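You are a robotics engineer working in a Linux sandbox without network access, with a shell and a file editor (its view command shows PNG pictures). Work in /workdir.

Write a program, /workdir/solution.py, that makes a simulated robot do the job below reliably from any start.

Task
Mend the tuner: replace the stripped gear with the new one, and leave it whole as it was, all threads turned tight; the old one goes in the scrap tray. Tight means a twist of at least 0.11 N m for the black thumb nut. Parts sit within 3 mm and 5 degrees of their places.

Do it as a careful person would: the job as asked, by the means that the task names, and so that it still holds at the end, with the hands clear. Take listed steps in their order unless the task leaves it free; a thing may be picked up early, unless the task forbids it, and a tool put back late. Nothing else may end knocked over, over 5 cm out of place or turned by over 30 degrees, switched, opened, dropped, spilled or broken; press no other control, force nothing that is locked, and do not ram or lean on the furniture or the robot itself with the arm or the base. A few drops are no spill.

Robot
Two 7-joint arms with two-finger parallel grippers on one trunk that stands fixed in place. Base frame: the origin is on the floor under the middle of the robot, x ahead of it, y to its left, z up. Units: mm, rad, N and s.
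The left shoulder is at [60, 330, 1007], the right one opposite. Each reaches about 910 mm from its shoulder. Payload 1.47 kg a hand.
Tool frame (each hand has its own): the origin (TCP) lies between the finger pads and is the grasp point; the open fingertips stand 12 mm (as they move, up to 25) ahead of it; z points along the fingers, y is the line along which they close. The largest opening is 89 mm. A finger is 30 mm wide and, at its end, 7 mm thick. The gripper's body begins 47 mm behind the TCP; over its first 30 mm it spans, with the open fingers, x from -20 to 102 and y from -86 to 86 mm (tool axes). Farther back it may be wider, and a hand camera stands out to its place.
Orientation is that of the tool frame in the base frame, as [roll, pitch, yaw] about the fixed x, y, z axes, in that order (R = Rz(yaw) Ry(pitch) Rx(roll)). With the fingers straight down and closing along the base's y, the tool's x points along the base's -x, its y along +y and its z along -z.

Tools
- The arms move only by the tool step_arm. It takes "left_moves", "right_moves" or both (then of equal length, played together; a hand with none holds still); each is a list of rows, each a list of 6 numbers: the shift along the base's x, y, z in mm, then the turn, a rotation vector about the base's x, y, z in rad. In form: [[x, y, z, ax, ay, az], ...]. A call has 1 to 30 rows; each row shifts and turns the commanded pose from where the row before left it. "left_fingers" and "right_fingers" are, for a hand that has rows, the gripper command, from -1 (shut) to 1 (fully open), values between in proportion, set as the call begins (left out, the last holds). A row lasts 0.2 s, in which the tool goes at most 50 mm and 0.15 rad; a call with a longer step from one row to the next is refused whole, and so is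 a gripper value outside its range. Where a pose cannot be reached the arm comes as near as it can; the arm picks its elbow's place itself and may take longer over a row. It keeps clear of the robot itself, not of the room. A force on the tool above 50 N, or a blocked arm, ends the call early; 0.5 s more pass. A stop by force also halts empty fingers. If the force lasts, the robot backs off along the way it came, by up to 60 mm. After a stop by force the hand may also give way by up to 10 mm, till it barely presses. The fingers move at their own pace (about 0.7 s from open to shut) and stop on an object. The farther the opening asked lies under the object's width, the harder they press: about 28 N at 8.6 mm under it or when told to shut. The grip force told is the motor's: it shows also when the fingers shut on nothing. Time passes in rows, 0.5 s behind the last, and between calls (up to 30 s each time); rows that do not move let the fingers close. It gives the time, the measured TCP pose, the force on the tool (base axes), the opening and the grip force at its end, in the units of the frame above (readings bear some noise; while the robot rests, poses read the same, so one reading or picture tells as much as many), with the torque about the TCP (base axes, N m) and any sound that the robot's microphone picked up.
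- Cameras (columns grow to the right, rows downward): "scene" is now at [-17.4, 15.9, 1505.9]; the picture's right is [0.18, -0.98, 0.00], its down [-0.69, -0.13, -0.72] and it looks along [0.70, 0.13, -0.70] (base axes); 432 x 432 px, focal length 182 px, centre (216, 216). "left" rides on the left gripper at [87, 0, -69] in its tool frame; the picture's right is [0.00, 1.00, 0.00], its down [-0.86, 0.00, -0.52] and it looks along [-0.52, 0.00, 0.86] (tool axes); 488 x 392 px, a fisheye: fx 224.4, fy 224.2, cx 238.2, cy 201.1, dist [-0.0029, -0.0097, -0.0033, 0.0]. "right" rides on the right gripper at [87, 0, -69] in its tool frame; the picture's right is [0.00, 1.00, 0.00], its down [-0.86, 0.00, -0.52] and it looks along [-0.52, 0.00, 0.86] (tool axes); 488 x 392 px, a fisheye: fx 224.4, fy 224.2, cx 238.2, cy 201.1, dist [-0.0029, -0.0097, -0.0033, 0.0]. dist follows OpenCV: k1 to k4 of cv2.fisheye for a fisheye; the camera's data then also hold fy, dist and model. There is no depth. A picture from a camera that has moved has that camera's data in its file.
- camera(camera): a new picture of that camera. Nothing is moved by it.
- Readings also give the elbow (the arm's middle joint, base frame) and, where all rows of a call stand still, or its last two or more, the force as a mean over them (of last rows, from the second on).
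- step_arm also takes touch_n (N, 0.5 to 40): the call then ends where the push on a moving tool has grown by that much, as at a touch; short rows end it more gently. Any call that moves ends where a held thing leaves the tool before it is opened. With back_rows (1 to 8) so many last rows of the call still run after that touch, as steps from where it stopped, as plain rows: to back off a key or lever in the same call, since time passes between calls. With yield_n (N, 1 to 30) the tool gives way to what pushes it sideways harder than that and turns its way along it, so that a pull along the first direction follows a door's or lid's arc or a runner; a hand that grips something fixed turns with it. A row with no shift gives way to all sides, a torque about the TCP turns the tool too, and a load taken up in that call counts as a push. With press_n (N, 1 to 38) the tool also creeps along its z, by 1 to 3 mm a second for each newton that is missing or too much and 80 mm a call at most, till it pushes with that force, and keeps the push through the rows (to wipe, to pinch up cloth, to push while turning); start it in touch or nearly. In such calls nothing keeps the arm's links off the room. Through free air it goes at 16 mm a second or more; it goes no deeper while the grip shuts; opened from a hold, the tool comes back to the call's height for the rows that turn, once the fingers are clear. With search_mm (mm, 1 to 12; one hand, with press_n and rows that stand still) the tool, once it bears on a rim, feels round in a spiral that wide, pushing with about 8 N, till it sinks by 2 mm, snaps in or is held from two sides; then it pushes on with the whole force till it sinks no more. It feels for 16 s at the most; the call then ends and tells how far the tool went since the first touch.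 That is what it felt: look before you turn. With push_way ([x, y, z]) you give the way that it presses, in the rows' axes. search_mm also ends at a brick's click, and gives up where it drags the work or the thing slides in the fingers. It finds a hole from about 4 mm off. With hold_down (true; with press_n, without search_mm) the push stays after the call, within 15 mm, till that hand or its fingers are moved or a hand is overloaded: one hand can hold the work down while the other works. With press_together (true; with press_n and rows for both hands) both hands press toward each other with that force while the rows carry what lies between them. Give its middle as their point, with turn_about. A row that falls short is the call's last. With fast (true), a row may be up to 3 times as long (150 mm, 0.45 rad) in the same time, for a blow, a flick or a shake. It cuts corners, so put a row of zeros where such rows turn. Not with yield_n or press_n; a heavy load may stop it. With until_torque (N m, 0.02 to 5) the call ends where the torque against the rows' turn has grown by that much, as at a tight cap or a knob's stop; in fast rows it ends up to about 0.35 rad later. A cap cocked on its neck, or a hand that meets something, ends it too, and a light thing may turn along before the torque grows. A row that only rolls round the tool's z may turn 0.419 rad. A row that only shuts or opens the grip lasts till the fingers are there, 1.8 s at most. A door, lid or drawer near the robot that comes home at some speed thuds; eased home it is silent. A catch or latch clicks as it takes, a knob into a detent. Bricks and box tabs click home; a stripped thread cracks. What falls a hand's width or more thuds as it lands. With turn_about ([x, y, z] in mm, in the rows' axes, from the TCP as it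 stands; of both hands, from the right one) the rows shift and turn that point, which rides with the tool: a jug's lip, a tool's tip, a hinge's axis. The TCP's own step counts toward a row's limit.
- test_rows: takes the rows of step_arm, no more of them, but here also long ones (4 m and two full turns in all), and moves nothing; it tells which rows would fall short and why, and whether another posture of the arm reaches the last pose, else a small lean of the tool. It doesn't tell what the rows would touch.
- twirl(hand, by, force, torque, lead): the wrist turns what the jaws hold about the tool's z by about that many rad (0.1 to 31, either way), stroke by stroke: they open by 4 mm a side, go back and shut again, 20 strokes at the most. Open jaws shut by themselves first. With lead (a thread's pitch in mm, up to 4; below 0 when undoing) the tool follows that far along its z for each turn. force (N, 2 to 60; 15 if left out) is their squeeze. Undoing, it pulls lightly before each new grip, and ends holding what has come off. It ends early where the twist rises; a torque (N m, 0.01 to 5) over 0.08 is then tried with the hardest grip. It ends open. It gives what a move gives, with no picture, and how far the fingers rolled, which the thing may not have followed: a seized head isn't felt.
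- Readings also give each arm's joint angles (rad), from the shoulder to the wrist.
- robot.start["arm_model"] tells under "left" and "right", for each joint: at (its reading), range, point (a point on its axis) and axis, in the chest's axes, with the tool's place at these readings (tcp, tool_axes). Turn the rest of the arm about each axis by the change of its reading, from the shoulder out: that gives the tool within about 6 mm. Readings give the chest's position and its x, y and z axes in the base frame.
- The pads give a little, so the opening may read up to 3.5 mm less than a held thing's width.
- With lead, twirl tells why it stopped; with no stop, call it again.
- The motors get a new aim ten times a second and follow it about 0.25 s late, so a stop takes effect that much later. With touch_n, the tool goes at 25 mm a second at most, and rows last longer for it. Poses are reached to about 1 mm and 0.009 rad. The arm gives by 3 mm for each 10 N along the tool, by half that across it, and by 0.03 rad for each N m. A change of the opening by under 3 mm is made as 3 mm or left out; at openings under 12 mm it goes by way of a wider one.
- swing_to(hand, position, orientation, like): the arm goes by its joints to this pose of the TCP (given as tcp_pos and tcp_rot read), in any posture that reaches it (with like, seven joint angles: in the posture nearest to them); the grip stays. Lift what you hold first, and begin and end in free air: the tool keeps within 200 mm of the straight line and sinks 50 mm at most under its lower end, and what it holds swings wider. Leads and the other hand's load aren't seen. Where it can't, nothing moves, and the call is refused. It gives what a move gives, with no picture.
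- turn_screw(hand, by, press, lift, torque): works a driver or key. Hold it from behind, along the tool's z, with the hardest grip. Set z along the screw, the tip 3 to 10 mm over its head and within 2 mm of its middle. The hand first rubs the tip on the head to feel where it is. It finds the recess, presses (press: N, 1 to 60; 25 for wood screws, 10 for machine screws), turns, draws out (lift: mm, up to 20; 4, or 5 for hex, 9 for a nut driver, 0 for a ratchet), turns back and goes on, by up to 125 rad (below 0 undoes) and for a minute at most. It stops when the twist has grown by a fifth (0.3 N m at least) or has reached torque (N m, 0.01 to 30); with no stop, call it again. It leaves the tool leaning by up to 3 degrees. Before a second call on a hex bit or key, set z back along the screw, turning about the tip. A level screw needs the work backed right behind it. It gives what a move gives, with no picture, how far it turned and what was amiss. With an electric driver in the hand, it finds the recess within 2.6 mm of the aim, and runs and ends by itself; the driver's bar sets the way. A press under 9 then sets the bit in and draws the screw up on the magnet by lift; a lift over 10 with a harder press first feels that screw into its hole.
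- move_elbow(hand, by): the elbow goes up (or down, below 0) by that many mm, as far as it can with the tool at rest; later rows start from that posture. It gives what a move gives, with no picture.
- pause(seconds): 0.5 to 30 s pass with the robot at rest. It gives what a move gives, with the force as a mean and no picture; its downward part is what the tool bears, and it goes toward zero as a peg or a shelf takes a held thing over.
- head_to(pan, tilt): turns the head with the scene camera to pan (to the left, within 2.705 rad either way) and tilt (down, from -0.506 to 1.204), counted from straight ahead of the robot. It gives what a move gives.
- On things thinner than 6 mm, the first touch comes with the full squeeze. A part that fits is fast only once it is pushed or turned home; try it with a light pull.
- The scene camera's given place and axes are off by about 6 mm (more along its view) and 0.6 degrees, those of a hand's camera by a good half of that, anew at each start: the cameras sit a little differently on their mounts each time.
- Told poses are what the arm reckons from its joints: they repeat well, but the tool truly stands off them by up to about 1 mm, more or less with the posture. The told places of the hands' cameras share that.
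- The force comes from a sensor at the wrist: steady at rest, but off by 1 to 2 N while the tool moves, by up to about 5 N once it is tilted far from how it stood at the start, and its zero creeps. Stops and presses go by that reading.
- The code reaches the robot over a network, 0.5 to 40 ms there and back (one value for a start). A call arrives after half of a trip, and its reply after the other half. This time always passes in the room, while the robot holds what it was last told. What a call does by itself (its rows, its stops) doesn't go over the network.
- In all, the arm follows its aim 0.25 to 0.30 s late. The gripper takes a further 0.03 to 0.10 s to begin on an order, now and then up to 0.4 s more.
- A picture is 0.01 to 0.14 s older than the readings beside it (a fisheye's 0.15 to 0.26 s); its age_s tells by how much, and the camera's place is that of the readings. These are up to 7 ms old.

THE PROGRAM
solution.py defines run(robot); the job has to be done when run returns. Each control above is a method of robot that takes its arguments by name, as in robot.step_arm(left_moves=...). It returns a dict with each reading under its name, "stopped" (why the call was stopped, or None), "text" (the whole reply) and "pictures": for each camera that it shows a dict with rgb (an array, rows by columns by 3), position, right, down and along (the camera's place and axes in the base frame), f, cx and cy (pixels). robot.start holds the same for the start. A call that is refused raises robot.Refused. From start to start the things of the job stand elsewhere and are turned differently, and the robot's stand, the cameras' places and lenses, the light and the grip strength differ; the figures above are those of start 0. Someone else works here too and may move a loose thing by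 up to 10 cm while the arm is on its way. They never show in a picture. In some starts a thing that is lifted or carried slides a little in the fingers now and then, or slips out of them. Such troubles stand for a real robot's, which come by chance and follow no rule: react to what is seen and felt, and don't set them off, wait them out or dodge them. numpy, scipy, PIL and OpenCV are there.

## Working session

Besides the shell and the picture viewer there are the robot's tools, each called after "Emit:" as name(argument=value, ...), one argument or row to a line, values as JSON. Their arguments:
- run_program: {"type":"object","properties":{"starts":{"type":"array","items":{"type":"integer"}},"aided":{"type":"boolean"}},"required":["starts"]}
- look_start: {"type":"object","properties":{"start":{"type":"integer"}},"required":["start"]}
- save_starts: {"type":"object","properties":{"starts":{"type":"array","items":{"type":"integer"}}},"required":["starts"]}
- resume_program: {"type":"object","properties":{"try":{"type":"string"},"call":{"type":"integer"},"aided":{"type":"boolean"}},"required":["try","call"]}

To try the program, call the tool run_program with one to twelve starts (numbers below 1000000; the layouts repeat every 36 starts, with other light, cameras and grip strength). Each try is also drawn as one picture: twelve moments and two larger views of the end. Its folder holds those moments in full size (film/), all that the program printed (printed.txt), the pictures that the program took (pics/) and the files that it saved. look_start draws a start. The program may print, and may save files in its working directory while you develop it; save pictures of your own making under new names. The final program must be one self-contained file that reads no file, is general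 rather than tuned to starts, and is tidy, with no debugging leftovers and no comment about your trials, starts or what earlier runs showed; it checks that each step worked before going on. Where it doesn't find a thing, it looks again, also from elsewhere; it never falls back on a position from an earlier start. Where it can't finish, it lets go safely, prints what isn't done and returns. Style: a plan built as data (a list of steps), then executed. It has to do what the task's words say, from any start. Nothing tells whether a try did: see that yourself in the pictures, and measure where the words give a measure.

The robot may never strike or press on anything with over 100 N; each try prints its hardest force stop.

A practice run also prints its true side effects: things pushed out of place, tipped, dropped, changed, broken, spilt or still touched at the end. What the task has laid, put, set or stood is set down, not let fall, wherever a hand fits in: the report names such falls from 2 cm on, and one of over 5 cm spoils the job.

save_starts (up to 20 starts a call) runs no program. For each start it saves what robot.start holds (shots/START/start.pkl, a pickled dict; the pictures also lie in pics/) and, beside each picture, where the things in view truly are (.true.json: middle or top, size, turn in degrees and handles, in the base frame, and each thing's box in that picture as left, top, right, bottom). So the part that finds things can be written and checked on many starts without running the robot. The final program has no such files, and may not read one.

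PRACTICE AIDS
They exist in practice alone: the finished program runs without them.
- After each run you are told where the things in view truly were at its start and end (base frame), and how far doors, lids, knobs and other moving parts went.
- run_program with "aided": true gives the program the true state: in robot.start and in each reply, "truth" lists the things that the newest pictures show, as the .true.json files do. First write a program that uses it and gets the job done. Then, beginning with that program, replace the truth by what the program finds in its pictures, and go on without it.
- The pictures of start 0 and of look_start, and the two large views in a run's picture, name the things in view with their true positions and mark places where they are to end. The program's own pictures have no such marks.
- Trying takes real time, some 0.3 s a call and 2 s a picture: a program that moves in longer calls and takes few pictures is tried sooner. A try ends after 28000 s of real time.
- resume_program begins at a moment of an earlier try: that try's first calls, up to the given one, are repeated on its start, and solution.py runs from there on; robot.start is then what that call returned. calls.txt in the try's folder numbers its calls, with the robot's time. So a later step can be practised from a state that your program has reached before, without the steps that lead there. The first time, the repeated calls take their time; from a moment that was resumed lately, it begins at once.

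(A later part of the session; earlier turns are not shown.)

```bash
cd /workdir && cat p2_job.py
```

```text
# ---------------------------------------------------------------- an arm

class Hand:
    """One arm. It keeps track of the commanded pose, since rows count from that one."""

    def __init__(self, robot, name):
        self.robot, self.name = robot, name
        self.side = 1 if name == "left" else -1
        self.shoulder = np.array([60.0, 330.0 * self.side, 1007.0])
        self.mount = np.zeros(7)
        self.reply = robot.start
        self.adopt_measured_pose()

    def reading(self, key):
        return np.array(self.reply[f"{self.name}_{key}"])

    @property
    def position(self):
        return self.reading("tcp_pos")

    @property
    def turn(self):
        return Rot.from_euler("xyz", self.reading("tcp_rot"))

    @property
    def opening(self):
        return float(self.reading("opening"))

    def measured_angles(self):
        yaw, lean, _ = (self.turn * attitude(0).inv()).as_euler("ZYX")
        rough = self.bearing(self.position) + self.side * (PI + self.reading("joint angles")[6])
        return rough + wrap(yaw - rough), lean

    def adopt_measured_pose(self):
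        self.aim, self.aim_turn, self.arrivals = self.position, self.turn, 1
        self.yaw, self.lean = self.measured_angles()

    def bearing(self, point):
        return np.arctan2(*(point - self.shoulder)[1::-1])

    def yaw_range(self, point):
        return sorted(self.bearing(point) + self.side * roll for roll in WRIST_ROLL)

    def yaws_like(self, yaw, period, point):
        low, high = self.yaw_range(point)
        return list(np.arange(low + (yaw - low) % period, high, period))

    def facing_back(self, point):
        """The yaw at which the camera is on the far side of the fingers."""
        return self.bearing(point) + self.side * PI

    def reaches(self, point, yaw=0.0, lean=0.0):
        return np.linalg.norm(point - WRIST_BEHIND * attitude(yaw, lean).apply(UP) - self.shoulder) < WRIST_REACH

    def lean_to_reach(self, point, yaw):
        """The least lean at which the hand gets to the point, or None."""
        leans = sorted(np.arange(-16, 17) * 0.05, key=abs)
        return next((lean for lean in leans if self.reaches(point, yaw, lean)), None)

    def pulled_in(self, point):
        """The nearest point toward the shoulder that the upright hand gets to."""
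        steps = (point - back * heading(self.bearing(point)) for back in range(0, 600, 5))
        return next(filter(self.reaches, steps))

    def step(self, rows, opening=None, **options):
        """Plays the rows; tells whether they ran to their end."""
        options[f"{self.name}_moves"] = np.array(rows, float).tolist()
        if opening is not None:
            options[f"{self.name}_fingers"] = 2 * opening / WIDE - 1
        self.reply = self.robot.step_arm(**options)
        stopped = self.reply["stopped"]
        if stopped or "press_n" in options:
            self.adopt_measured_pose()
        require("left the tool" not in (stopped or ""), "the part slipped out of the fingers")
        return not stopped

    def move(self, point, yaw=None, lean=0.0, opening=None, stride=40.0, **options):
        """A straight move, stride mm a row at most; tells whether it ran to its end."""
        yaw = self.yaw if yaw is None else yaw
        shift, turn = point - self.aim, self.aim_turn
        count = int(max(np.linalg.norm(shift) / stride, (abs(yaw - self.yaw) + abs(lean - self.lean)) / 0.13)) + 1
        rows = []
        for share in np.arange(1, count + 1) / count:
            before, turn = turn, attitude(self.yaw + share * (yaw - self.yaw), self.lean + share * (lean - self.lean))
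            rows.append(np.r_[shift / count, (turn * before.inv()).as_rotvec()])
        rows += [np.zeros(6)] * 2
        if not all(self.step(rows[k:k + 30], opening, **options) for k in range(0, len(rows), 30)):
            return False
        if np.linalg.norm(self.position - point) > 4:
            self.adopt_measured_pose()
            return False
        self.arrivals += 1
        gain = max(0.15, 1 / self.arrivals)
        self.aim = point + gain * (self.position - point)
        self.aim_turn = Rot.from_rotvec(gain * (self.turn * turn.inv()).as_rotvec()) * turn
        self.yaw, self.lean = yaw, lean
        return True

    def go(self, point, yaw=None, lean=0.0, opening=None, stride=40.0):
        require(self.move(point, yaw, lean, opening, stride), "the hand did not get where it was sent")

    def lower(self, z, stride, touch):
        """Goes down to z or until it touches something; tells whether it did."""
        return not self.move(level(self.aim, z), self.yaw, self.lean, stride=stride, touch_n=touch)

    def roll(self, by, rise=0.0, rate=0.4, **options):
        """Rolls the upright hand by rate rad a row at most; tells whether it ran to its end."""
        count = int(abs(by) / rate) + 1
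        for first in range(0, count, 30):
            rows = min(30, count - first)
            if not self.step([[0, 0, rise / count, 0, 0, by / count]] * rows, **options):
                return False
            self.aim = self.aim + rise * rows / count * UP
            self.aim_turn = posed(by * rows / count) * self.aim_turn
            self.yaw += by * rows / count
        return True

    def set_opening(self, opening):
        self.step([np.zeros(6)], opening)

    def holds(self, part):
        return part.width - 4.5 < self.opening < part.width + 1.5 and self.reading("grasp_force") > 8

    def look(self):
        return View(self.robot.camera(camera=self.name)["pictures"][self.name], self.mount, self.opening)


def tips_under(lean):
    """How far the lowest corner of the fingertips lies under the TCP."""
    return FINGER_AHEAD * np.cos(lean) + FINGER_WIDTH / 2 * abs(np.sin(lean))


def room_under_hand(along, across, opening):
    """How high a thing may stand over the fingertips at these places under the hand."""
    past_pads = abs(across) - opening / 2
    fingers = np.interp(past_pads, [FINGER_THICKNESS + 3, 20, 50], [0, 35, 70])
    body = np.where((along > -125) & (along < 50) & (abs(across) < 75), 70, 1000)
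    return np.where((abs(along) < FINGER_WIDTH / 2 + 3) & (past_pads > -5) & (past_pads < 50), fingers, body)


# ---------------------------------------------------------------- the job

@dataclass
class Grip:
    """A part in the fingers: its middle in the tool frame, and its tilt and twist against the upright hand."""
    part: Part
    offset: np.ndarray
    tilt: float = 0.0
    twist: float = 0.0
    true: bool = False      # held as it must be to go onto the stud


class Job:
    def __init__(self, robot):
        self.robot = robot
        self.hands = [Hand(robot, "left"), Hand(robot, "right")]
        self.hand = None
        self.searches = 0
        self.stud = None        # its foot, at the bench's height
        self.worm_yaw = None
        self.tray = None        # middle and yaw
        self.drill = np.zeros((0, 3))
        self.survey = []
        self.last_seen = {}
        self.grip = None
        self.undone = 0.0       # the nut's turn from its seat
        self.twist_zero = 0.0

    @property
    def bench(self):
        return self.stud[2]

    @property
    def work_yaw(self):
        """The yaw at which the fingers close along the worm, with the camera away from it if the wrist allows."""
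        return min(self.hand.yaws_like(self.worm_yaw, PI, self.stud), key=lambda yaw: abs(wrap(yaw - self.worm_yaw)))

    @property
    def gear_shift(self):
        """Where along the tool's x a gear is held so that the fingers clear the worm."""
        return -4.5 * np.sign(np.cos(self.work_yaw - self.worm_yaw))

    # ---- moving about and looking

    def carry_height(self, lean=0.0):
        return self.bench + CARRY + 20 * abs(lean)

    def rise(self):
        hand = self.hand
        if hand.aim[2] < self.carry_height(hand.lean) - 2:
            hand.go(level(hand.aim, self.carry_height(hand.lean)), hand.yaw, hand.lean, stride=15)

    def travel(self, point, yaw, lean=0.0, opening=None):
        """Up, and across to a place over the point."""
        self.rise()
        self.hand.go(level(point, max(point[2], self.carry_height(lean))), yaw, lean, opening)

    def look_down_at(self, point, height=CARRY, aside=0.0, swing=0.0):
        """A picture from over the point, the hand being nearer to the robot than the camera."""
        hand = self.hand
        yaw = hand.facing_back(point)
        place = level(point, self.bench + height) + (CAMERA_OUT + 10) * heading(yaw) + aside * heading(yaw + PI / 2)
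        lean = None if swing else hand.lean_to_reach(place + 20 * UP, yaw)
        if lean is None:
            place, lean = hand.pulled_in(place), 0.0
        self.travel(place, yaw + swing, lean, None if self.grip else WIDE)
        return hand.look()

    def look_from_two_sides(self, point, height=CARRY):
        side = np.sign((self.hand.aim - point) @ heading(self.hand.facing_back(point) + PI / 2)) or 1
        return [self.look_down_at(point, height, aside) for aside in (40 * side, -40 * side)]

    def looks_around(self, point):
        """Pictures from ever farther off, for a thing that is not where it was."""
        for centre in (point, self.stud):
            for swing in (0.0, 1.5, -1.5):
                yield self.look_down_at(centre, 190, swing=swing)
        for turn in np.arange(4) * PI / 2:
            centre = self.stud + 130 * heading(self.worm_yaw + turn)
            yield self.look_down_at(centre, 150)

    def heights(self, points, views):
        """How high things stand over the bench at a grid of points; what is unknown counts as a low block."""
        heights = np.where(np.any([view.bare(points) for view in views], axis=0), 0.0, 30.0)
        if self.tray:
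            inset = (TRAY_SIZE / 2 - abs(np.stack(along_across(points, *self.tray), -1))).min(-1)
            heights = np.where((inset > 0) & (heights > 0), np.where(inset > 7, TRAY_FLOOR, TRAY_RIM), heights)
        tuner = tuner_heights(*along_across(points, self.stud, self.worm_yaw))
        heights = np.where(tuner > 0, tuner, heights)
        if len(self.drill):
            heights[spatial.KDTree(self.drill).query(points, distance_upper_bound=20)[0] < 20] = 200
        return heights

    def free_spot(self, room):
        """A spot of bare bench near the tuner with that much room round it if there is one, and its room."""
        points = lattice(self.stud, 200, 2.0)
        taken = ndimage.binary_opening(self.heights(points, self.survey) > 0, iterations=2)
        for part, place in self.last_seen.items():
            if not (self.grip and self.grip.part is part):
                taken |= apart(points, place) < part.width / 2 + 5
        clear = ndimage.distance_transform_edt(np.pad(~taken, 1))[1:-1, 1:-1] * 2.0
        clear[apart(points, self.hand.shoulder) > 660] = 0
        worth = 10 * np.minimum(clear, room) - apart(points, self.stud)
        best = np.unravel_index(np.argmax(worth), worth.shape)
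        require(clear[best] > 25, "there is no free spot on the bench")
        return points[best], clear[best]

    def measure_tuner(self):
        """Looks straight down at the plate, which has some play in its block."""
        self.travel(self.stud + (CAMERA_OUT - 7) * heading(self.work_yaw), self.work_yaw)
        view = self.hand.look()
        stud, yaw, fit = match_plate(view, self.stud, self.worm_yaw)
        require(fit > 0.22, "the tuner does not sit in its block as it did")
        self.stud, self.worm_yaw = stud, yaw
        return view

    def find_tray(self):
        last = self.tray[0] if self.tray else self.stud
        for view in itertools.chain([self.look_down_at(last, 110)], self.looks_around(last)):
            tray = find_tray([view], last)
            if tray:
                self.tray = tray
                return
        raise Trouble("the scrap tray is nowhere to be seen")

    def find(self, part):
        """The part's pose, and the two views that show it."""
        last = level(self.last_seen.get(part, self.stud), self.bench + part.height / 2)
        tried = []

        def guesses(view, within):
            places = [place for place in part_guesses(view, part, last) if apart(place, last) < within]
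            return [place for place in places if apart(place, self.hand.shoulder) < 880][:3]

        def look_closely(place):
            views = self.look_from_two_sides(place)
            near = [guess for guess in guesses(views[1], 500) if apart(guess, place) < 50]
            poses = [find_part(views[::-1], part, guess) for guess in near]
            poses = [pose for pose in poses if pose.fit > 0.42 and not self.is_fixture(part, pose)]
            return (max(poses, key=lambda pose: pose.fit), views) if poses else None

        def places():
            yield last
            yield from guesses(self.hand.look(), 150)
            for view in self.looks_around(last):
                yield from guesses(view, 400)

        for place in places():
            if len(tried) < 10 and not any(apart(place, other) < 25 for other in tried):
                tried.append(place)
                found = look_closely(place)
                if found:
                    self.last_seen[part] = found[0].middle
                    return found
        raise Trouble(f"the {part.name} is nowhere to be seen")

    def is_fixture(self, part, pose):
        """Whether what was taken for the part is the black worm."""
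        return part is NUT and np.linalg.norm(pose.middle - self.stud - 20 * heading(self.worm_yaw) - 45 * UP) < 7

    # ---- picking up and setting down

    def choose_grip(self, part, pose, views):
        """Yaw, lean and shift along the tool's x of the grip that best clears all else, and if it is a true one."""
        hand = self.hand
        points = lattice(level(pose.middle, self.bench), 140, 2.0)
        over_tips = self.heights(points, views + self.survey[:0]) + self.bench - pose.middle[2] + part.under(pose.tilt) - TIP_GAP
        over_tips[apart(points, pose.middle) < part.width / 2 + 3] = 0
        true_shift = self.gear_shift if part.toothed else 0.0
        grips = []
        for yaw in hand.yaws_like(pose.yaw, PI if pose.tilt else 2 * PI / TEETH, pose.middle):
            lean = hand.lean_to_reach(level(pose.middle, self.carry_height(0.3)), yaw)
            if lean is None:
                continue
            for shift in [-9.0 * np.sign(lean)] if lean else [true_shift, 9.0, -9.0]:
                square = not part.toothed or abs(wrap(yaw - pose.yaw, PI / 2)) < 0.01
                true = square and shift == true_shift and not lean and not pose.tilt
                room = room_under_hand(*along_across(points, pose.middle + shift * heading(yaw), yaw), part.width + 14)
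                clash = np.minimum(np.maximum(over_tips - room, 0), 10).sum() / 100
                grips.append((clash + 3 * (not true) + 10 * abs(lean) + 0.2 * abs(yaw - self.work_yaw), yaw, lean, shift, true))
        require(grips, f"the {part.name} is out of reach")
< truncated lines 324-389 >
...):
        """Ends with the part in a true grip; one that lies badly or far off is first laid on a free spot."""
        for _ in range(4):
            if self.grip:
                self.lay_on_bench()
            self.pick_up(part)
            if self.grip.true:
                return
        raise Trouble(f"found no good grip on the {part.name}")

    # ---- work at the stud

    def lower_onto_stud(self, lowest, touch):
        """Lowers the held part over the stud; gives its bottom's height at a touch, or None."""
        hand, grip = self.hand, self.grip
        offset, twist = self.seen_in_hand(self.measure_tuner(), grip.offset[2])
        grip.offset, grip.twist = (grip.offset + offset) / 2, (grip.twist + twist) / 2
        yaw = self.work_yaw - grip.twist
        seat = self.stud - attitude(yaw).apply(grip.offset) + grip.part.height / 2 * UP
        self.travel(seat, yaw)
        self.seen_in_hand(hand.look(), grip.offset[2])
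        touched = not hand.move(seat + (STUD_TOP + 1) * UP, yaw, stride=1.5, touch_n=touch)
        touched = touched or hand.lower(seat[2] + lowest, 0.7, touch)
        return self.held_bottom() if touched else None

    def held_bottom(self):
        return (self.hand.position + self.hand.turn.apply(self.grip.offset))[2] - self.grip.part.height / 2 - self.bench

    def feel_for_hole(self, press, search):
        self.hand.step([np.zeros(6)] * 10, press_n=press, search_mm=search)
        return self.held_bottom()

    def nut_grip_place(self):
        return self.stud + (NUT_SEAT + 2 + FINGER_AHEAD + LEAD * np.clip(self.undone, 0, THREAD)) * UP

    def grip_nut(self, yaw):
        """A new grip on the nut on its stud."""
        hand = self.hand
        hand.roll(yaw - hand.yaw)
        require(hand.move(self.nut_grip_place(), yaw, stride=4, touch_n=6), "the fingers met something beside the nut")
        self.twist_zero = hand.reading("moment")[2]
        hand.set_opening(SHUT)
        require(hand.holds(NUT), "the fingers missed the nut on the stud")

    def turn_nut(self, amount, rate, **options):
        """Turns the gripped nut along its thread, undoing if amount is above 0; tells whether nothing stopped it."""
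        hand = self.hand
        way = int(np.sign(amount))
        first, last = hand.yaw_range(self.stud)[::way]
        while way * amount > 0.005:
            if way * (last - hand.yaw) < min(0.1, way * amount):
                hand.set_opening(NUT.width + 9)
                self.grip_nut(first)
            by = way * min(way * amount, way * (last - hand.yaw))
            before = hand.yaw
            free = hand.roll(by, LEAD * by + 0.04 * max(by, 0), rate, **options)
            self.undone += hand.yaw - before
            amount -= by
            if not free:
                return False
        return True

    def nut_lifts_free(self):
        """Lifts a little, and sees whether the plate stays where it is."""
        hand = self.hand
        hand.go(hand.aim, hand.yaw)
        start = hand.aim
        before, _, _ = match_plate(hand.look(), self.stud, self.worm_yaw)
        for lift in (3, 6):
            hand.go(start + lift * UP, stride=1.5)
            after, _, _ = match_plate(hand.look(), self.stud, self.worm_yaw)
            if (after - before) @ heading(hand.yaw) < -0.33 * lift:
                hand.go(start, stride=1)
                return False
        return True

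    def twist(self):
        return abs(self.hand.reading("moment")[2] - self.twist_zero)

    def wind_up(self):
        """Turns on in small steps while the twist grows; tells whether it got to TIGHT."""
        for steps in range(25):
            self.hand.step([np.zeros(6)])
            if self.twist() >= TIGHT:
                return True
            if steps >= 5 and self.twist() < 0.05:
                return False
            self.turn_nut(-0.025, 0.03)
        return False

    # ---- the steps

    def find_tuner(self):
        shift = np.array([25.0, -35.0, -15.0]) * self.searches
        if self.searches:
            self.robot.head_to(pan=self.robot.start["head pan, tilt"][0] + 0.3 * (-1) ** self.searches, tilt=0.8)
        self.searches += 1
        for hand in self.hands:
            place = np.array([330.0, 210.0, 1170.0]) + shift
            hand.go(place * [1, hand.side, 1], hand.side * 0.05, -0.4, WIDE)
        views = [hand.look() for hand in self.hands] + [View(self.robot.camera(camera="scene")["pictures"]["scene"])]
        ahead = np.array([550.0, 0.0, 0.0])
        ahead[2] = find_bench_height(views, ahead, np.arange(700, 980, 5.0))
        tray = find_tray(views, ahead)
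        others = ([tray[0]] if tray else []) + [place for view in views[:2] for place in part_guesses(view, NEW_GEAR, ahead)[:1]]
        for guess in tuner_guesses(views, ahead)[:3]:
            near = [place for place in others if apart(place, guess) < 270]
            worker, idle = sorted(self.hands, key=lambda hand: max([apart(guess, hand.shoulder) + 60]
                                                                   + [apart(place, hand.shoulder) for place in near]))
            if apart(guess, worker.shoulder) < 720 and self.inspect(guess, worker, idle):
                return
        raise Trouble("the tuner is nowhere to be seen")

    def inspect(self, guess, worker, idle):
        """Whether a closer look shows the tuner at guess."""
        rest = np.array([290.0, 380.0 * idle.side, 1150.0])
        idle.go(rest, idle.bearing(rest) + idle.side * WRIST_ROLL[0])
        self.hand, self.stud = worker, guess
        self.survey = self.look_from_two_sides(guess, 210)
        bench = find_bench_height(self.survey, guess, guess[2] + np.arange(-90, 91, 3.0))
        fits = [match_tuner(view, level(guess, bench)) for view in self.survey]
        self.stud, self.worm_yaw, fit = max(fits, key=lambda found: found[2])
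        return fit > 0.6 and apart(fits[0][0], fits[1][0]) < 12

    def survey_bench(self):
        hand = self.hand
        for roll, height in ((4.7, 170), (1.6, 170), (0.6, 115)):
            self.travel(hand.pulled_in(self.stud + height * UP), hand.bearing(self.stud) + hand.side * roll, opening=WIDE)
            self.survey.append(hand.look())
        hand.mount = calibrate(self.survey, self.stud, hand.mount, (24, 4))
        self.stud, self.worm_yaw, _ = max((match_tuner(view, self.stud) for view in self.survey[:2]), key=lambda found: found[2])
        self.shift_bench(-self.survey[0].told.apply(hand.mount[:3])[2])
        self.measure_tuner()
        self.tray = find_tray(self.survey, self.stud)
        self.drill = drill_base(self.survey, self.stud)
        gears = [place for view in self.survey for place in part_guesses(view, NEW_GEAR, self.stud + 5 * UP)[:2]]
        if gears:
            self.last_seen[NEW_GEAR] = max(gears, key=lambda place: (apart(np.array(gears), place) < 10).sum())

    def shift_bench(self, rise):
        """The pictures cannot tell a higher bench from a lower camera: this moves both."""
        self.stud = self.stud + rise * UP
        self.hand.mount[:3] += self.survey[0].told.inv().apply(rise * UP)
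        for view in self.survey:
            view.set_mount(self.hand.mount)

    def feel_height(self):
        hand = self.hand
        contact = self.stud + (NUT_SEAT + NUT.height + SHUT_FINGER_AHEAD) * UP
        self.travel(contact + 20 * UP, self.work_yaw, opening=SHUT)
        require(hand.lower(contact[2] - 16, 1.5, 2), "the fingertips did not meet the top of the nut")
        hand.go(hand.aim + 3 * UP)
        require(hand.lower(hand.aim[2] - 6, 0.4, 1.5), "the fingertips did not meet the top of the nut")
        self.shift_bench(hand.position[2] - contact[2])
        self.rise()

    def calibrate_closely(self):
        hand = self.hand
        spot, room = self.free_spot(66)
        height = 28 if room > 62 else 55
        low, high = hand.yaw_range(spot)
        self.travel(spot, low, opening=WIDE)
        views = [hand.look()]
        require(hand.move(spot + height * UP, stride=10, touch_n=4), "the free spot was not free")
        for yaw in np.linspace(low, high, 4):
            hand.roll(yaw - hand.yaw)
            hand.go(spot + height * UP, yaw)
            views.append(hand.look())
        self.rise()
        hand.mount = calibrate(self.survey + views, (self.stud + spot) / 2, hand.mount, (4, 3))
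        self.survey += views[:1]

    def unscrew_nut(self):
        hand = self.hand
        self.measure_tuner()
        low, high = hand.yaw_range(self.stud)
        amount = max(THREAD + 1.5 - self.undone, 1.5)
        self.travel(self.stud, self.work_yaw, opening=NUT.width + 12)
        self.grip_nut(low + (self.work_yaw - low - amount) % (high - low))
        for _ in range(8):
            require(self.turn_nut(amount, 0.4), "the hand was stopped while undoing the nut")
            if self.nut_lifts_free():
                self.grip = Grip(NUT, np.array([0, 0, FINGER_AHEAD - 2]))
                return
            amount = high - low
        raise Trouble("the nut does not come off")

    def check_nut_in_hand(self):
        require(self.hand.holds(NUT), "the nut is not in the fingers")

    def park_nut(self):
        if not self.grip:
            self.pick_up(NUT)
        self.lay_on_bench()

    def check_nut_parked(self):
        pose, _ = self.find(NUT)
        require(apart(pose.middle, self.stud) > 50, "the nut lies on the tuner")

    def scrap_old_gear(self):
        hand = self.hand
        if not self.grip:
            self.take_old_gear()
        self.find_tray()
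        for _ in range(3):
            spot = self.tray[0] + TRAY_FLOOR * UP
            yaw = hand.facing_back(spot)
            lean = hand.lean_to_reach(level(spot, self.carry_height(0.3)), yaw)
            require(lean is not None, "the scrap tray is out of reach")
            self.travel(self.resting_place(spot, yaw, lean), yaw, lean)
            tray = find_tray([hand.look()], self.tray[0])
            if tray and apart(tray[0], spot) < 12:
                break
            self.find_tray()
        self.set_down(self.tray[0] + TRAY_FLOOR * UP, yaw, lean)

    def take_old_gear(self):
        if OLD_GEAR in self.last_seen:
            return self.pick_up(OLD_GEAR)
        self.measure_tuner()
        pose = Pose(self.stud + (GEAR_SEAT + OLD_GEAR.height / 2) * UP, self.worm_yaw, 0.0, 1.0)
        self.last_seen[OLD_GEAR] = pose.middle
        self.take(OLD_GEAR, pose, self.work_yaw, 0.0, self.gear_shift, False)

    def check_old_gear_scrapped(self):
        pose, views = self.find(OLD_GEAR)
        self.tray = find_tray(views, self.tray[0]) or self.tray
        require((abs(np.array(along_across(pose.middle, *self.tray))) < TRAY_SIZE / 2 - 12).all()
                and pose.middle[2] < self.bench + TRAY_RIM, "the stripped gear is not in the tray")

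    def fit_new_gear(self):
        hand = self.hand
        self.fetch(NEW_GEAR)
        bottom = self.lower_onto_stud(GEAR_SEAT - 2, 3)
        for twist in (0.0, 0.06, -0.12):
            if bottom is None or bottom < GEAR_SEAT + 1.5:
                break
            if twist:
                hand.go(hand.aim + 2 * UP, hand.yaw + twist)
            bottom = self.feel_for_hole(6, 3)
        self.release()
        self.rise()

    def check_new_gear_seated(self):
        top = self.measure_tuner()
        self.travel(self.stud, self.work_yaw, opening=WIDE)
        seat = self.stud + (GEAR_SEAT + NEW_GEAR.height / 2) * UP
        poses = [fit_flat([view], NEW_GEAR, seat) for view in (top, self.hand.look())]
        require(all(pose.fit > 0.3 and apart(pose.middle, seat) < 1.8 for pose in poses), "the new gear is not on its seat")

    def screw_nut_on(self):
        self.fetch(NUT)
        bottom = self.lower_onto_stud(NUT_SEAT + 2, 2)
        require(bottom is not None, "the nut's thread does not catch")
        if bottom > NUT_CATCH + 1.2:
            bottom = self.feel_for_hole(4, 2.5)
        self.last_seen[NUT], self.grip, self.undone = self.stud, None, THREAD
        self.turn_nut(3.5 - THREAD, 0.4)
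        while self.undone > -8:
            if not self.turn_nut(-8.1 - self.undone, 0.05, until_torque=0.05) and self.wind_up():
                self.release()
                self.rise()
                return
        raise Trouble("the nut turns without getting tight")

    def check_tuner_whole(self):
        top = self.measure_tuner()
        seat = self.stud + (NUT_SEAT + NUT.height / 2) * UP
        pose = fit_flat([top], NUT, seat)
        require(pose.fit > 0.4 and apart(pose.middle, seat) < 2, "the nut is not on the stud")

    def clear_hands(self):
        self.rise()
        hand = self.hand
        hand.go(hand.pulled_in(level(hand.aim, self.bench + 160)), hand.yaw, opening=WIDE)
        hand.go(np.array([340.0, 200.0 * hand.side, self.bench + 260]), hand.side * PI)

    # ---- when a step goes wrong

    def recover(self):
        """Gets the hand clear; it keeps hold only of a loose part."""
        if self.hand:
            self.hand.adopt_measured_pose()
            if not (self.grip and self.hand.holds(self.grip.part)):
                self.release()
            self.rise()

    def give_up(self):
        if self.grip:
            self.lay_on_bench()
        if self.hand:
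            self.clear_hands()


# ---------------------------------------------------------------- the plan

@dataclass(frozen=True)
class Step:
    what: str
    actions: tuple          # each raises Trouble unless it worked
    tries: int


PLAN = [
    Step("find the tuner", (Job.find_tuner,), 4),
    Step("survey the bench", (Job.survey_bench,), 2),
    Step("feel the tuner's height", (Job.feel_height,), 2),
    Step("calibrate the hand's camera", (Job.calibrate_closely,), 2),
    Step("take the thumb nut off", (Job.unscrew_nut, Job.check_nut_in_hand), 3),
    Step("lay the thumb nut aside", (Job.park_nut, Job.check_nut_parked), 5),
    Step("put the stripped gear in the scrap tray", (Job.scrap_old_gear, Job.check_old_gear_scrapped), 6),
    Step("seat the new gear", (Job.fit_new_gear, Job.check_new_gear_seated), 7),
    Step("screw the thumb nut on tight", (Job.screw_nut_on, Job.check_tuner_whole), 7),
    Step("take the hands away", (Job.clear_hands,), 2),
]


def attempt(job, what, actions):
    try:
        for action in actions:
            action(job)
    except (Trouble, job.robot.Refused) as trouble:
        print(f"{what}: {trouble}")
        return False
    return True


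def carry_out(job, step):
    for _ in range(step.tries):
        if attempt(job, step.what, step.actions):
            return True
        attempt(job, "get the hand clear", (Job.recover,))
    return False


def run(robot):
    job = Job(robot)
    for number, step in enumerate(PLAN):
        if not carry_out(job, step):
            attempt(job, "let go", (Job.give_up,))
            print("Not done: " + "; ".join(left.what for left in PLAN[number:]))
            return
    print("The tuner is mended.")
```

```bash
cd /workdir && cat p3_dev.py build.sh geo.py mont.py; ls runs/015_start16 | head -50; ls runs
```

```text
# ================= development hooks =================
import pickle as _pk, sys as _sys, time as _time, traceback as _tb
np.set_printoptions(suppress=True, precision=2, linewidth=200)
_LOG = []; _N = [0]; _TR = {}; _JOB = [None]; _T = [0.0]
def _log(*a):
    with open("log.txt", "a") as f: print(f"{_T[0]:6.1f}", *a, file=f)
def _fmt(x):
    if isinstance(x, (float, np.floating)): return f"{x:.2f}"
    if isinstance(x, np.ndarray): return str(x) if x.size < 12 else f"<{x.shape}>"
    if isinstance(x, (list, tuple)): return "(" + ", ".join(_fmt(y) for y in x[:5]) + ")"
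    if isinstance(x, Part): return x.name
    if isinstance(x, Pose): return f"Pose[{x.middle} yaw {np.degrees(x.yaw):.1f} tilt {x.tilt:.2f} fit {x.fit:.2f}]"
    if isinstance(x, View): return f"v{getattr(x, 'n', '?')}"
    if isinstance(x, (Job, Hand)) or callable(x): return ""
    return str(x)
def _trace(owner, name, args=True):
    f = owner[name] if isinstance(owner, dict) else getattr(owner, name)
    def g(*a, **k):
        r = f(*a, **k)
        _log(name, *([_fmt(x) for x in a] if args else []), "->", _fmt(r * [1, 1, 1, 100, 100, 100, 100] if name == "calibrate" else r))
        return r
    if isinstance(owner, dict): owner[name] = g
    else: setattr(owner, name, g)
for _n in ("find_bench_height", "tuner_guesses", "find_tray", "calibrate", "match_tuner", "match_plate"): _trace(globals(), _n, False)
for _n in ("find_part", "part_guesses", "fit_flat"): _trace(globals(), _n)
for _n in ("free_spot", "choose_grip", "seen_in_hand", "lower_onto_stud", "feel_for_hole", "nut_lifts_free", "twist", "shift_bench", "turn_nut"): _trace(Job, _n)
_SHORT = {"black thumb nut": "nut", "stripped gear": "old", "new gear": "new", "scrap tray inside": "tray", "open gear tuner": "tuner"}
class _Robot:
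    def __init__(s, r): s._r = r; s.start = r.start; s.Refused = r.Refused; s.calls = 0
    def __getattr__(s, k):
        def call(**a):
            r = getattr(s._r, k)(**a); s.calls += 1; _T[0] = r.get("clock", _T[0]); s.last = r
            if r.get("stopped"): _log(f"#{s.calls} STOP", r["stopped"][:110], *[(r[h + "_tcp_pos"], r[h + "_ft_force"], r[h + "_moment"]) for h in ("left", "right") if h + "_moves" in a])
            for l in r["text"].split("\n") if k != "camera" else []:
                if l and not l.startswith(("left", "right", "chest", "head", "clock", "stopped")): _log(f"#{s.calls} TEXT", l[:200])
            return r
        return call
_look = Hand.look
def _look2(s):
    v = _look(s); _N[0] += 1; v.n = _N[0]; tr = {_SHORT[t["name"]]: t for t in s.robot.last.get("truth") or [] if t["name"] in _SHORT}; _TR.update(tr)
    who = "/".join(_sys._getframe(k).f_code.co_name for k in (2, 1))
    _pk.dump(dict(pic=v.picture, mount=s.mount.copy(), opening=s.opening, pos=s.position, rot=s.reading("tcp_rot"), known=dict(_TR), who=who, stud=_JOB[0].stud, yaw=_JOB[0].worm_yaw), open(f"v{v.n:03d}.pkl", "wb"))
    g = _JOB[0].grip; ex = ""
    if g and (t := tr.get({"thumb nut": "nut", "stripped gear": "old", "new gear": "new"}[g.part.name])):
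        ex = f"HELD {s.turn.inv().apply(np.array(t['centre']) - s.position)} tilt {t['tilt']} twist {np.degrees(wrap(np.radians(t['yaw']) - s.measured_angles()[0], PI / 2)):.1f}"
    now = {k: (t.get("centre", t.get("top")), t["yaw"], t.get("tilt")) for k, t in tr.items()}
    ch = {k: x for k, x in now.items() if _LAST.get(k) != x}; _LAST.update(now)
    _log(f"#{s.robot.calls} v{v.n} {who} tcp {s.position} yaw {s.yaw:.2f} open {s.opening}", ex, str(ch).replace(".0", "").replace("'", "") if ch else "")
    return v
_LAST = {}
Hand.look = _look2
_attempt = attempt
def attempt(job, what, actions):
    _JOB[0] = job; _log(f"#{job.robot.calls} ==== {what}")
    state = {k: v for k, v in job.__dict__.items() if k not in ("robot", "hands", "hand", "grip", "last_seen", "survey")}
    def wrapped(f):
        def g(j):
            try: f(j)
            except Trouble as t: _log("TROUBLE", t, "@", "/".join(x.name for x in _tb.extract_tb(t.__traceback__)[1:] if x.name not in ("g", "require"))); raise
        return g
    return _attempt(job, what, [wrapped(f) for f in actions])
_run = run
def run(robot):
    t = _time.time()
    try: _run(_Robot(robot))
    except Exception: _log(_tb.format_exc()); print(_tb.format_exc()[-600:])
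    print(f"t={_T[0]:.0f} real={_time.time() - t:.0f}")
#!/bin/bash
cd /workdir
cat p1_vision.py p2_job.py > main.py
if [ "$1" = final ]; then cp main.py solution.py; else cat main.py p3_dev.py $2 > solution.py; fi
python -c "import solution" && wc -l solution.py
import numpy as np, cv2, pickle
def project(p,X):
    X=np.asarray(X,float); d=X-np.array(p['position'])
    x=d@np.array(p['right']); y=d@np.array(p['down']); z=d@np.array(p['along'])
    if p.get('model')=='fisheye':
        r=np.hypot(x,y)+1e-12; th=np.arctan2(r,z); k=p['dist']
        td=th*(1+k[0]*th**2+k[1]*th**4+k[2]*th**6+k[3]*th**8)
        return np.stack([p['cx']+p['f']*td*x/r,p['cy']+p['fy']*td*y/r],-1)
    return np.stack([p['cx']+p['f']*x/z,p['cy']+p['f']*y/z],-1)
def ray(p,uv):
    uv=np.asarray(uv,float)
    a=(uv[...,0]-p['cx'])/p['f']; b=(uv[...,1]-p['cy'])/p.get('fy',p['f'])
    if p.get('model')=='fisheye':
        td=np.hypot(a,b)+1e-12; th=td.copy(); k=p['dist']
        for _ in range(8): th=td/(1+k[0]*th**2+k[1]*th**4+k[2]*th**6+k[3]*th**8)
        v=np.stack([np.sin(th)*a/td,np.sin(th)*b/td,np.cos(th)],-1)
    else:
        v=np.stack([a,b,np.ones_like(a)],-1); v/=np.linalg.norm(v,axis=-1,keepdims=True)
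    return v@np.array([p['right'],p['down'],p['along']])
def ortho(p,c,half,res,yaw=0,ex=None,ey=None):
    n=int(2*half/res); g=(np.arange(n)-(n-1)/2)*res
    if ex is None:
        ex=np.array([np.cos(yaw),np.sin(yaw),0]); ey=np.array([np.sin(yaw),-np.cos(yaw),0])
    X=np.array(c,float)+g[None,:,None]*np.array(ex)+g[:,None,None]*np.array(ey)
    uv=project(p,X).astype(np.float32)
    return cv2.remap(p['rgb'],uv[...,0],uv[...,1],cv2.INTER_CUBIC)[:,:,::-1].copy()
def grid(im,half,res,step=5):
    im=im.copy(); n=im.shape[0]; o=im.copy()
    for k in range(-int(half//step),int(half//step)+1):
        q=int(round((n-1)/2+k*step/res))
        col=(0,255,0) if k==0 else (255,255,0)
        cv2.line(o,(q,0),(q,n),col,1); cv2.line(o,(0,q),(n,q),col,1)
        if k%2==0:
            cv2.putText(im,str(k*step),(q+2,12),0,0.4,(0,0,255),1); cv2.putText(im,str(-k*step),(2,q-2),0,0.4,(0,0,255),1)
            cv2.putText(o,str(k*step),(q+2,12),0,0.4,(0,0,255),1); cv2.putText(o,str(-k*step),(2,q-2),0,0.4,(0,0,255),1)
    return cv2.addWeighted(im,0.7,o,0.3,0)
def L(f): return pickle.load(open(f,'rb'))
import sys, cv2, numpy as np
def mont(ims, cols, out, scale=1.0, labels=None):
    ims=[cv2.resize(i,None,fx=scale,fy=scale,interpolation=cv2.INTER_CUBIC if scale>1 else cv2.INTER_AREA) for i in ims]
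    h=max(i.shape[0] for i in ims); w=max(i.shape[1] for i in ims)
    rows=(len(ims)+cols-1)//cols
    M=np.zeros((rows*h,cols*w,3),np.uint8)
    for k,i in enumerate(ims):
        if i.ndim==2: i=np.dstack([i]*3)
        r,c=divmod(k,cols); M[r*h:r*h+i.shape[0],c*w:c*w+i.shape[1]]=i
        if labels: cv2.putText(M,str(labels[k]),(c*w+3,r*h+14),0,0.5,(0,255,0),1)
    cv2.imwrite(out,M)
if __name__=='__main__':
    out=sys.argv[1]; cols=int(sys.argv[2]); sc=float(sys.argv[3]); fs=sys.argv[4:]
    mont([cv2.imread(f) for f in fs],cols,out,sc,[f.split('/')[-1][:-4] for f in fs])
calls.txt
film
film.png
log.txt
pics
printed.txt
solution.py
v001.pkl
v002.pkl
v003.pkl
v004.pkl
v005.pkl
v006.pkl
v007.pkl
v008.pkl
v009.pkl
v010.pkl
v011.pkl
v012.pkl
v013.pkl
v014.pkl
v015.pkl
v016.pkl
v017.pkl
v018.pkl
v019.pkl
v020.pkl
v021.pkl
v022.pkl
v023.pkl
v024.pkl
v025.pkl
v026.pkl
v027.pkl
v028.pkl
v029.pkl
v030.pkl
v031.pkl
v032.pkl
v033.pkl
v034.pkl
v035.pkl
v036.pkl
v037.pkl
v038.pkl
v039.pkl
v040.pkl
v041.pkl
v042.pkl
v043.pkl
003_start0
004_start0
005_start0
006_start0
007_start0
008_start0
009_start0
010_start0
011_start1
011_start12
011_start2
011_start4
011_start6
011_start8
012_start1
013_start4
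014_start3
014_start5
015_start16
015_start3
```

```bash
cd /workdir && sed -n 320,395p p2_job.py
```

```text
                room = room_under_hand(*along_across(points, pose.middle + shift * heading(yaw), yaw), part.width + 14)
                clash = np.minimum(np.maximum(over_tips - room, 0), 10).sum() / 100
                grips.append((clash + 3 * (not true) + 10 * abs(lean) + 0.2 * abs(yaw - self.work_yaw), yaw, lean, shift, true))
        require(grips, f"the {part.name} is out of reach")
        return min(grips)[1:]

    def take(self, part, pose, yaw, lean, shift, true):
        hand = self.hand
        turn = attitude(yaw, lean)
        low_corner = min(turn.apply([side * FINGER_WIDTH / 2 - shift, 0, 0])[2] for side in (-1, 1))
        depth = min((part.under(pose.tilt) + low_corner - TIP_GAP) / np.cos(lean), 8)
        offset = np.array([shift, 0, FINGER_AHEAD - depth])
        place = pose.middle - turn.apply(offset)
        self.travel(place, yaw, lean, part.width + 14)
        hand.go(place + (part.under(pose.tilt) + 18) * UP, yaw, lean)
        if not pose.tilt:
            again = fit_flat([hand.look()], part, pose.middle)
            require(again.fit > 0.35 and apart(again.middle, pose.middle) < 4, f"the {part.name} has moved")
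            place = again.middle - turn.apply(offset)
        hand.move(place, yaw, lean, stride=5, touch_n=4)
        require(hand.position[2] < place[2] + 2.5, "the fingers met something on their way down")
        hand.set_opening(SHUT)
        require(hand.holds(part), f"the fingers missed the {part.name}")
        self.grip = Grip(part, offset, pose.tilt * np.cos(pose.yaw - yaw) - lean, 0.0, true)
        if true:
            self.grip.offset, self.grip.twist = self.seen_in_hand(hand.look(), hand.turn.inv().apply(pose.middle - hand.position)[2])
        self.rise()

    def seen_in_hand(self, view, depth):
        """Offset and twist of the part in the upright hand, if its middle is depth ahead of the TCP."""
        hand, grip = self.hand, self.grip
        require(hand.holds(grip.part), f"the {grip.part.name} is no longer in the fingers")
        pose = fit_flat([view], grip.part, hand.position + hand.turn.apply(level(grip.offset, depth)))
        twist = wrap(pose.yaw - hand.measured_angles()[0], 2 * PI / TEETH) * grip.part.toothed
        return hand.turn.inv().apply(pose.middle - hand.position), twist

    def resting_place(self, spot, yaw, lean):
        """Where the TCP is when the held part, or a fingertip, rests on a surface at spot."""
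        middle = attitude(yaw, lean).apply(self.grip.offset)
        return spot - level(middle, min(middle[2] - self.grip.part.under(self.grip.tilt + lean), -tips_under(lean)))

    def set_down(self, spot, yaw, lean):
        hand, part = self.hand, self.grip.part
        place = self.resting_place(spot, yaw, lean)
        self.travel(place, yaw, lean)
        hand.go(place + 32 * UP, yaw, lean, stride=15)
        touched = hand.lower(place[2] + 8, 5, 4) or hand.lower(place[2] - 7, 1, 2)
        require(hand.holds(part), f"the {part.name} is no longer in the fingers")
        require(touched and hand.position[2] < place[2] + 7, "the place for the part is not as it looked")
        self.release()
        self.rise()

    def release(self):
        hand = self.hand
        if self.grip:
            self.last_seen[self.grip.part] = hand.position + hand.turn.apply(self.grip.offset)
        self.grip = None
        hand.set_opening(min(hand.opening + 12, WIDE))

    def lay_on_bench(self):
        """Sets the held part down on a free spot, as flat as the hand can."""
        lean = float(np.clip(-self.grip.tilt, -0.7, 0.8))
        spot, _ = self.free_spot(38 + 40 * abs(lean))
        self.set_down(spot, self.hand.facing_back(spot) if lean else self.hand.yaw, lean)

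    def pick_up(self, part):
        pose, views = self.find(part)
        self.take(part, pose, *self.choose_grip(part, pose, views))

    def fetch(self, part):
        """Ends with the part in a true grip; one that lies badly or far off is first laid on a free spot."""
        for _ in range(4):
            if self.grip:
                self.lay_on_bench()
            self.pick_up(part)
            if self.grip.true:
```

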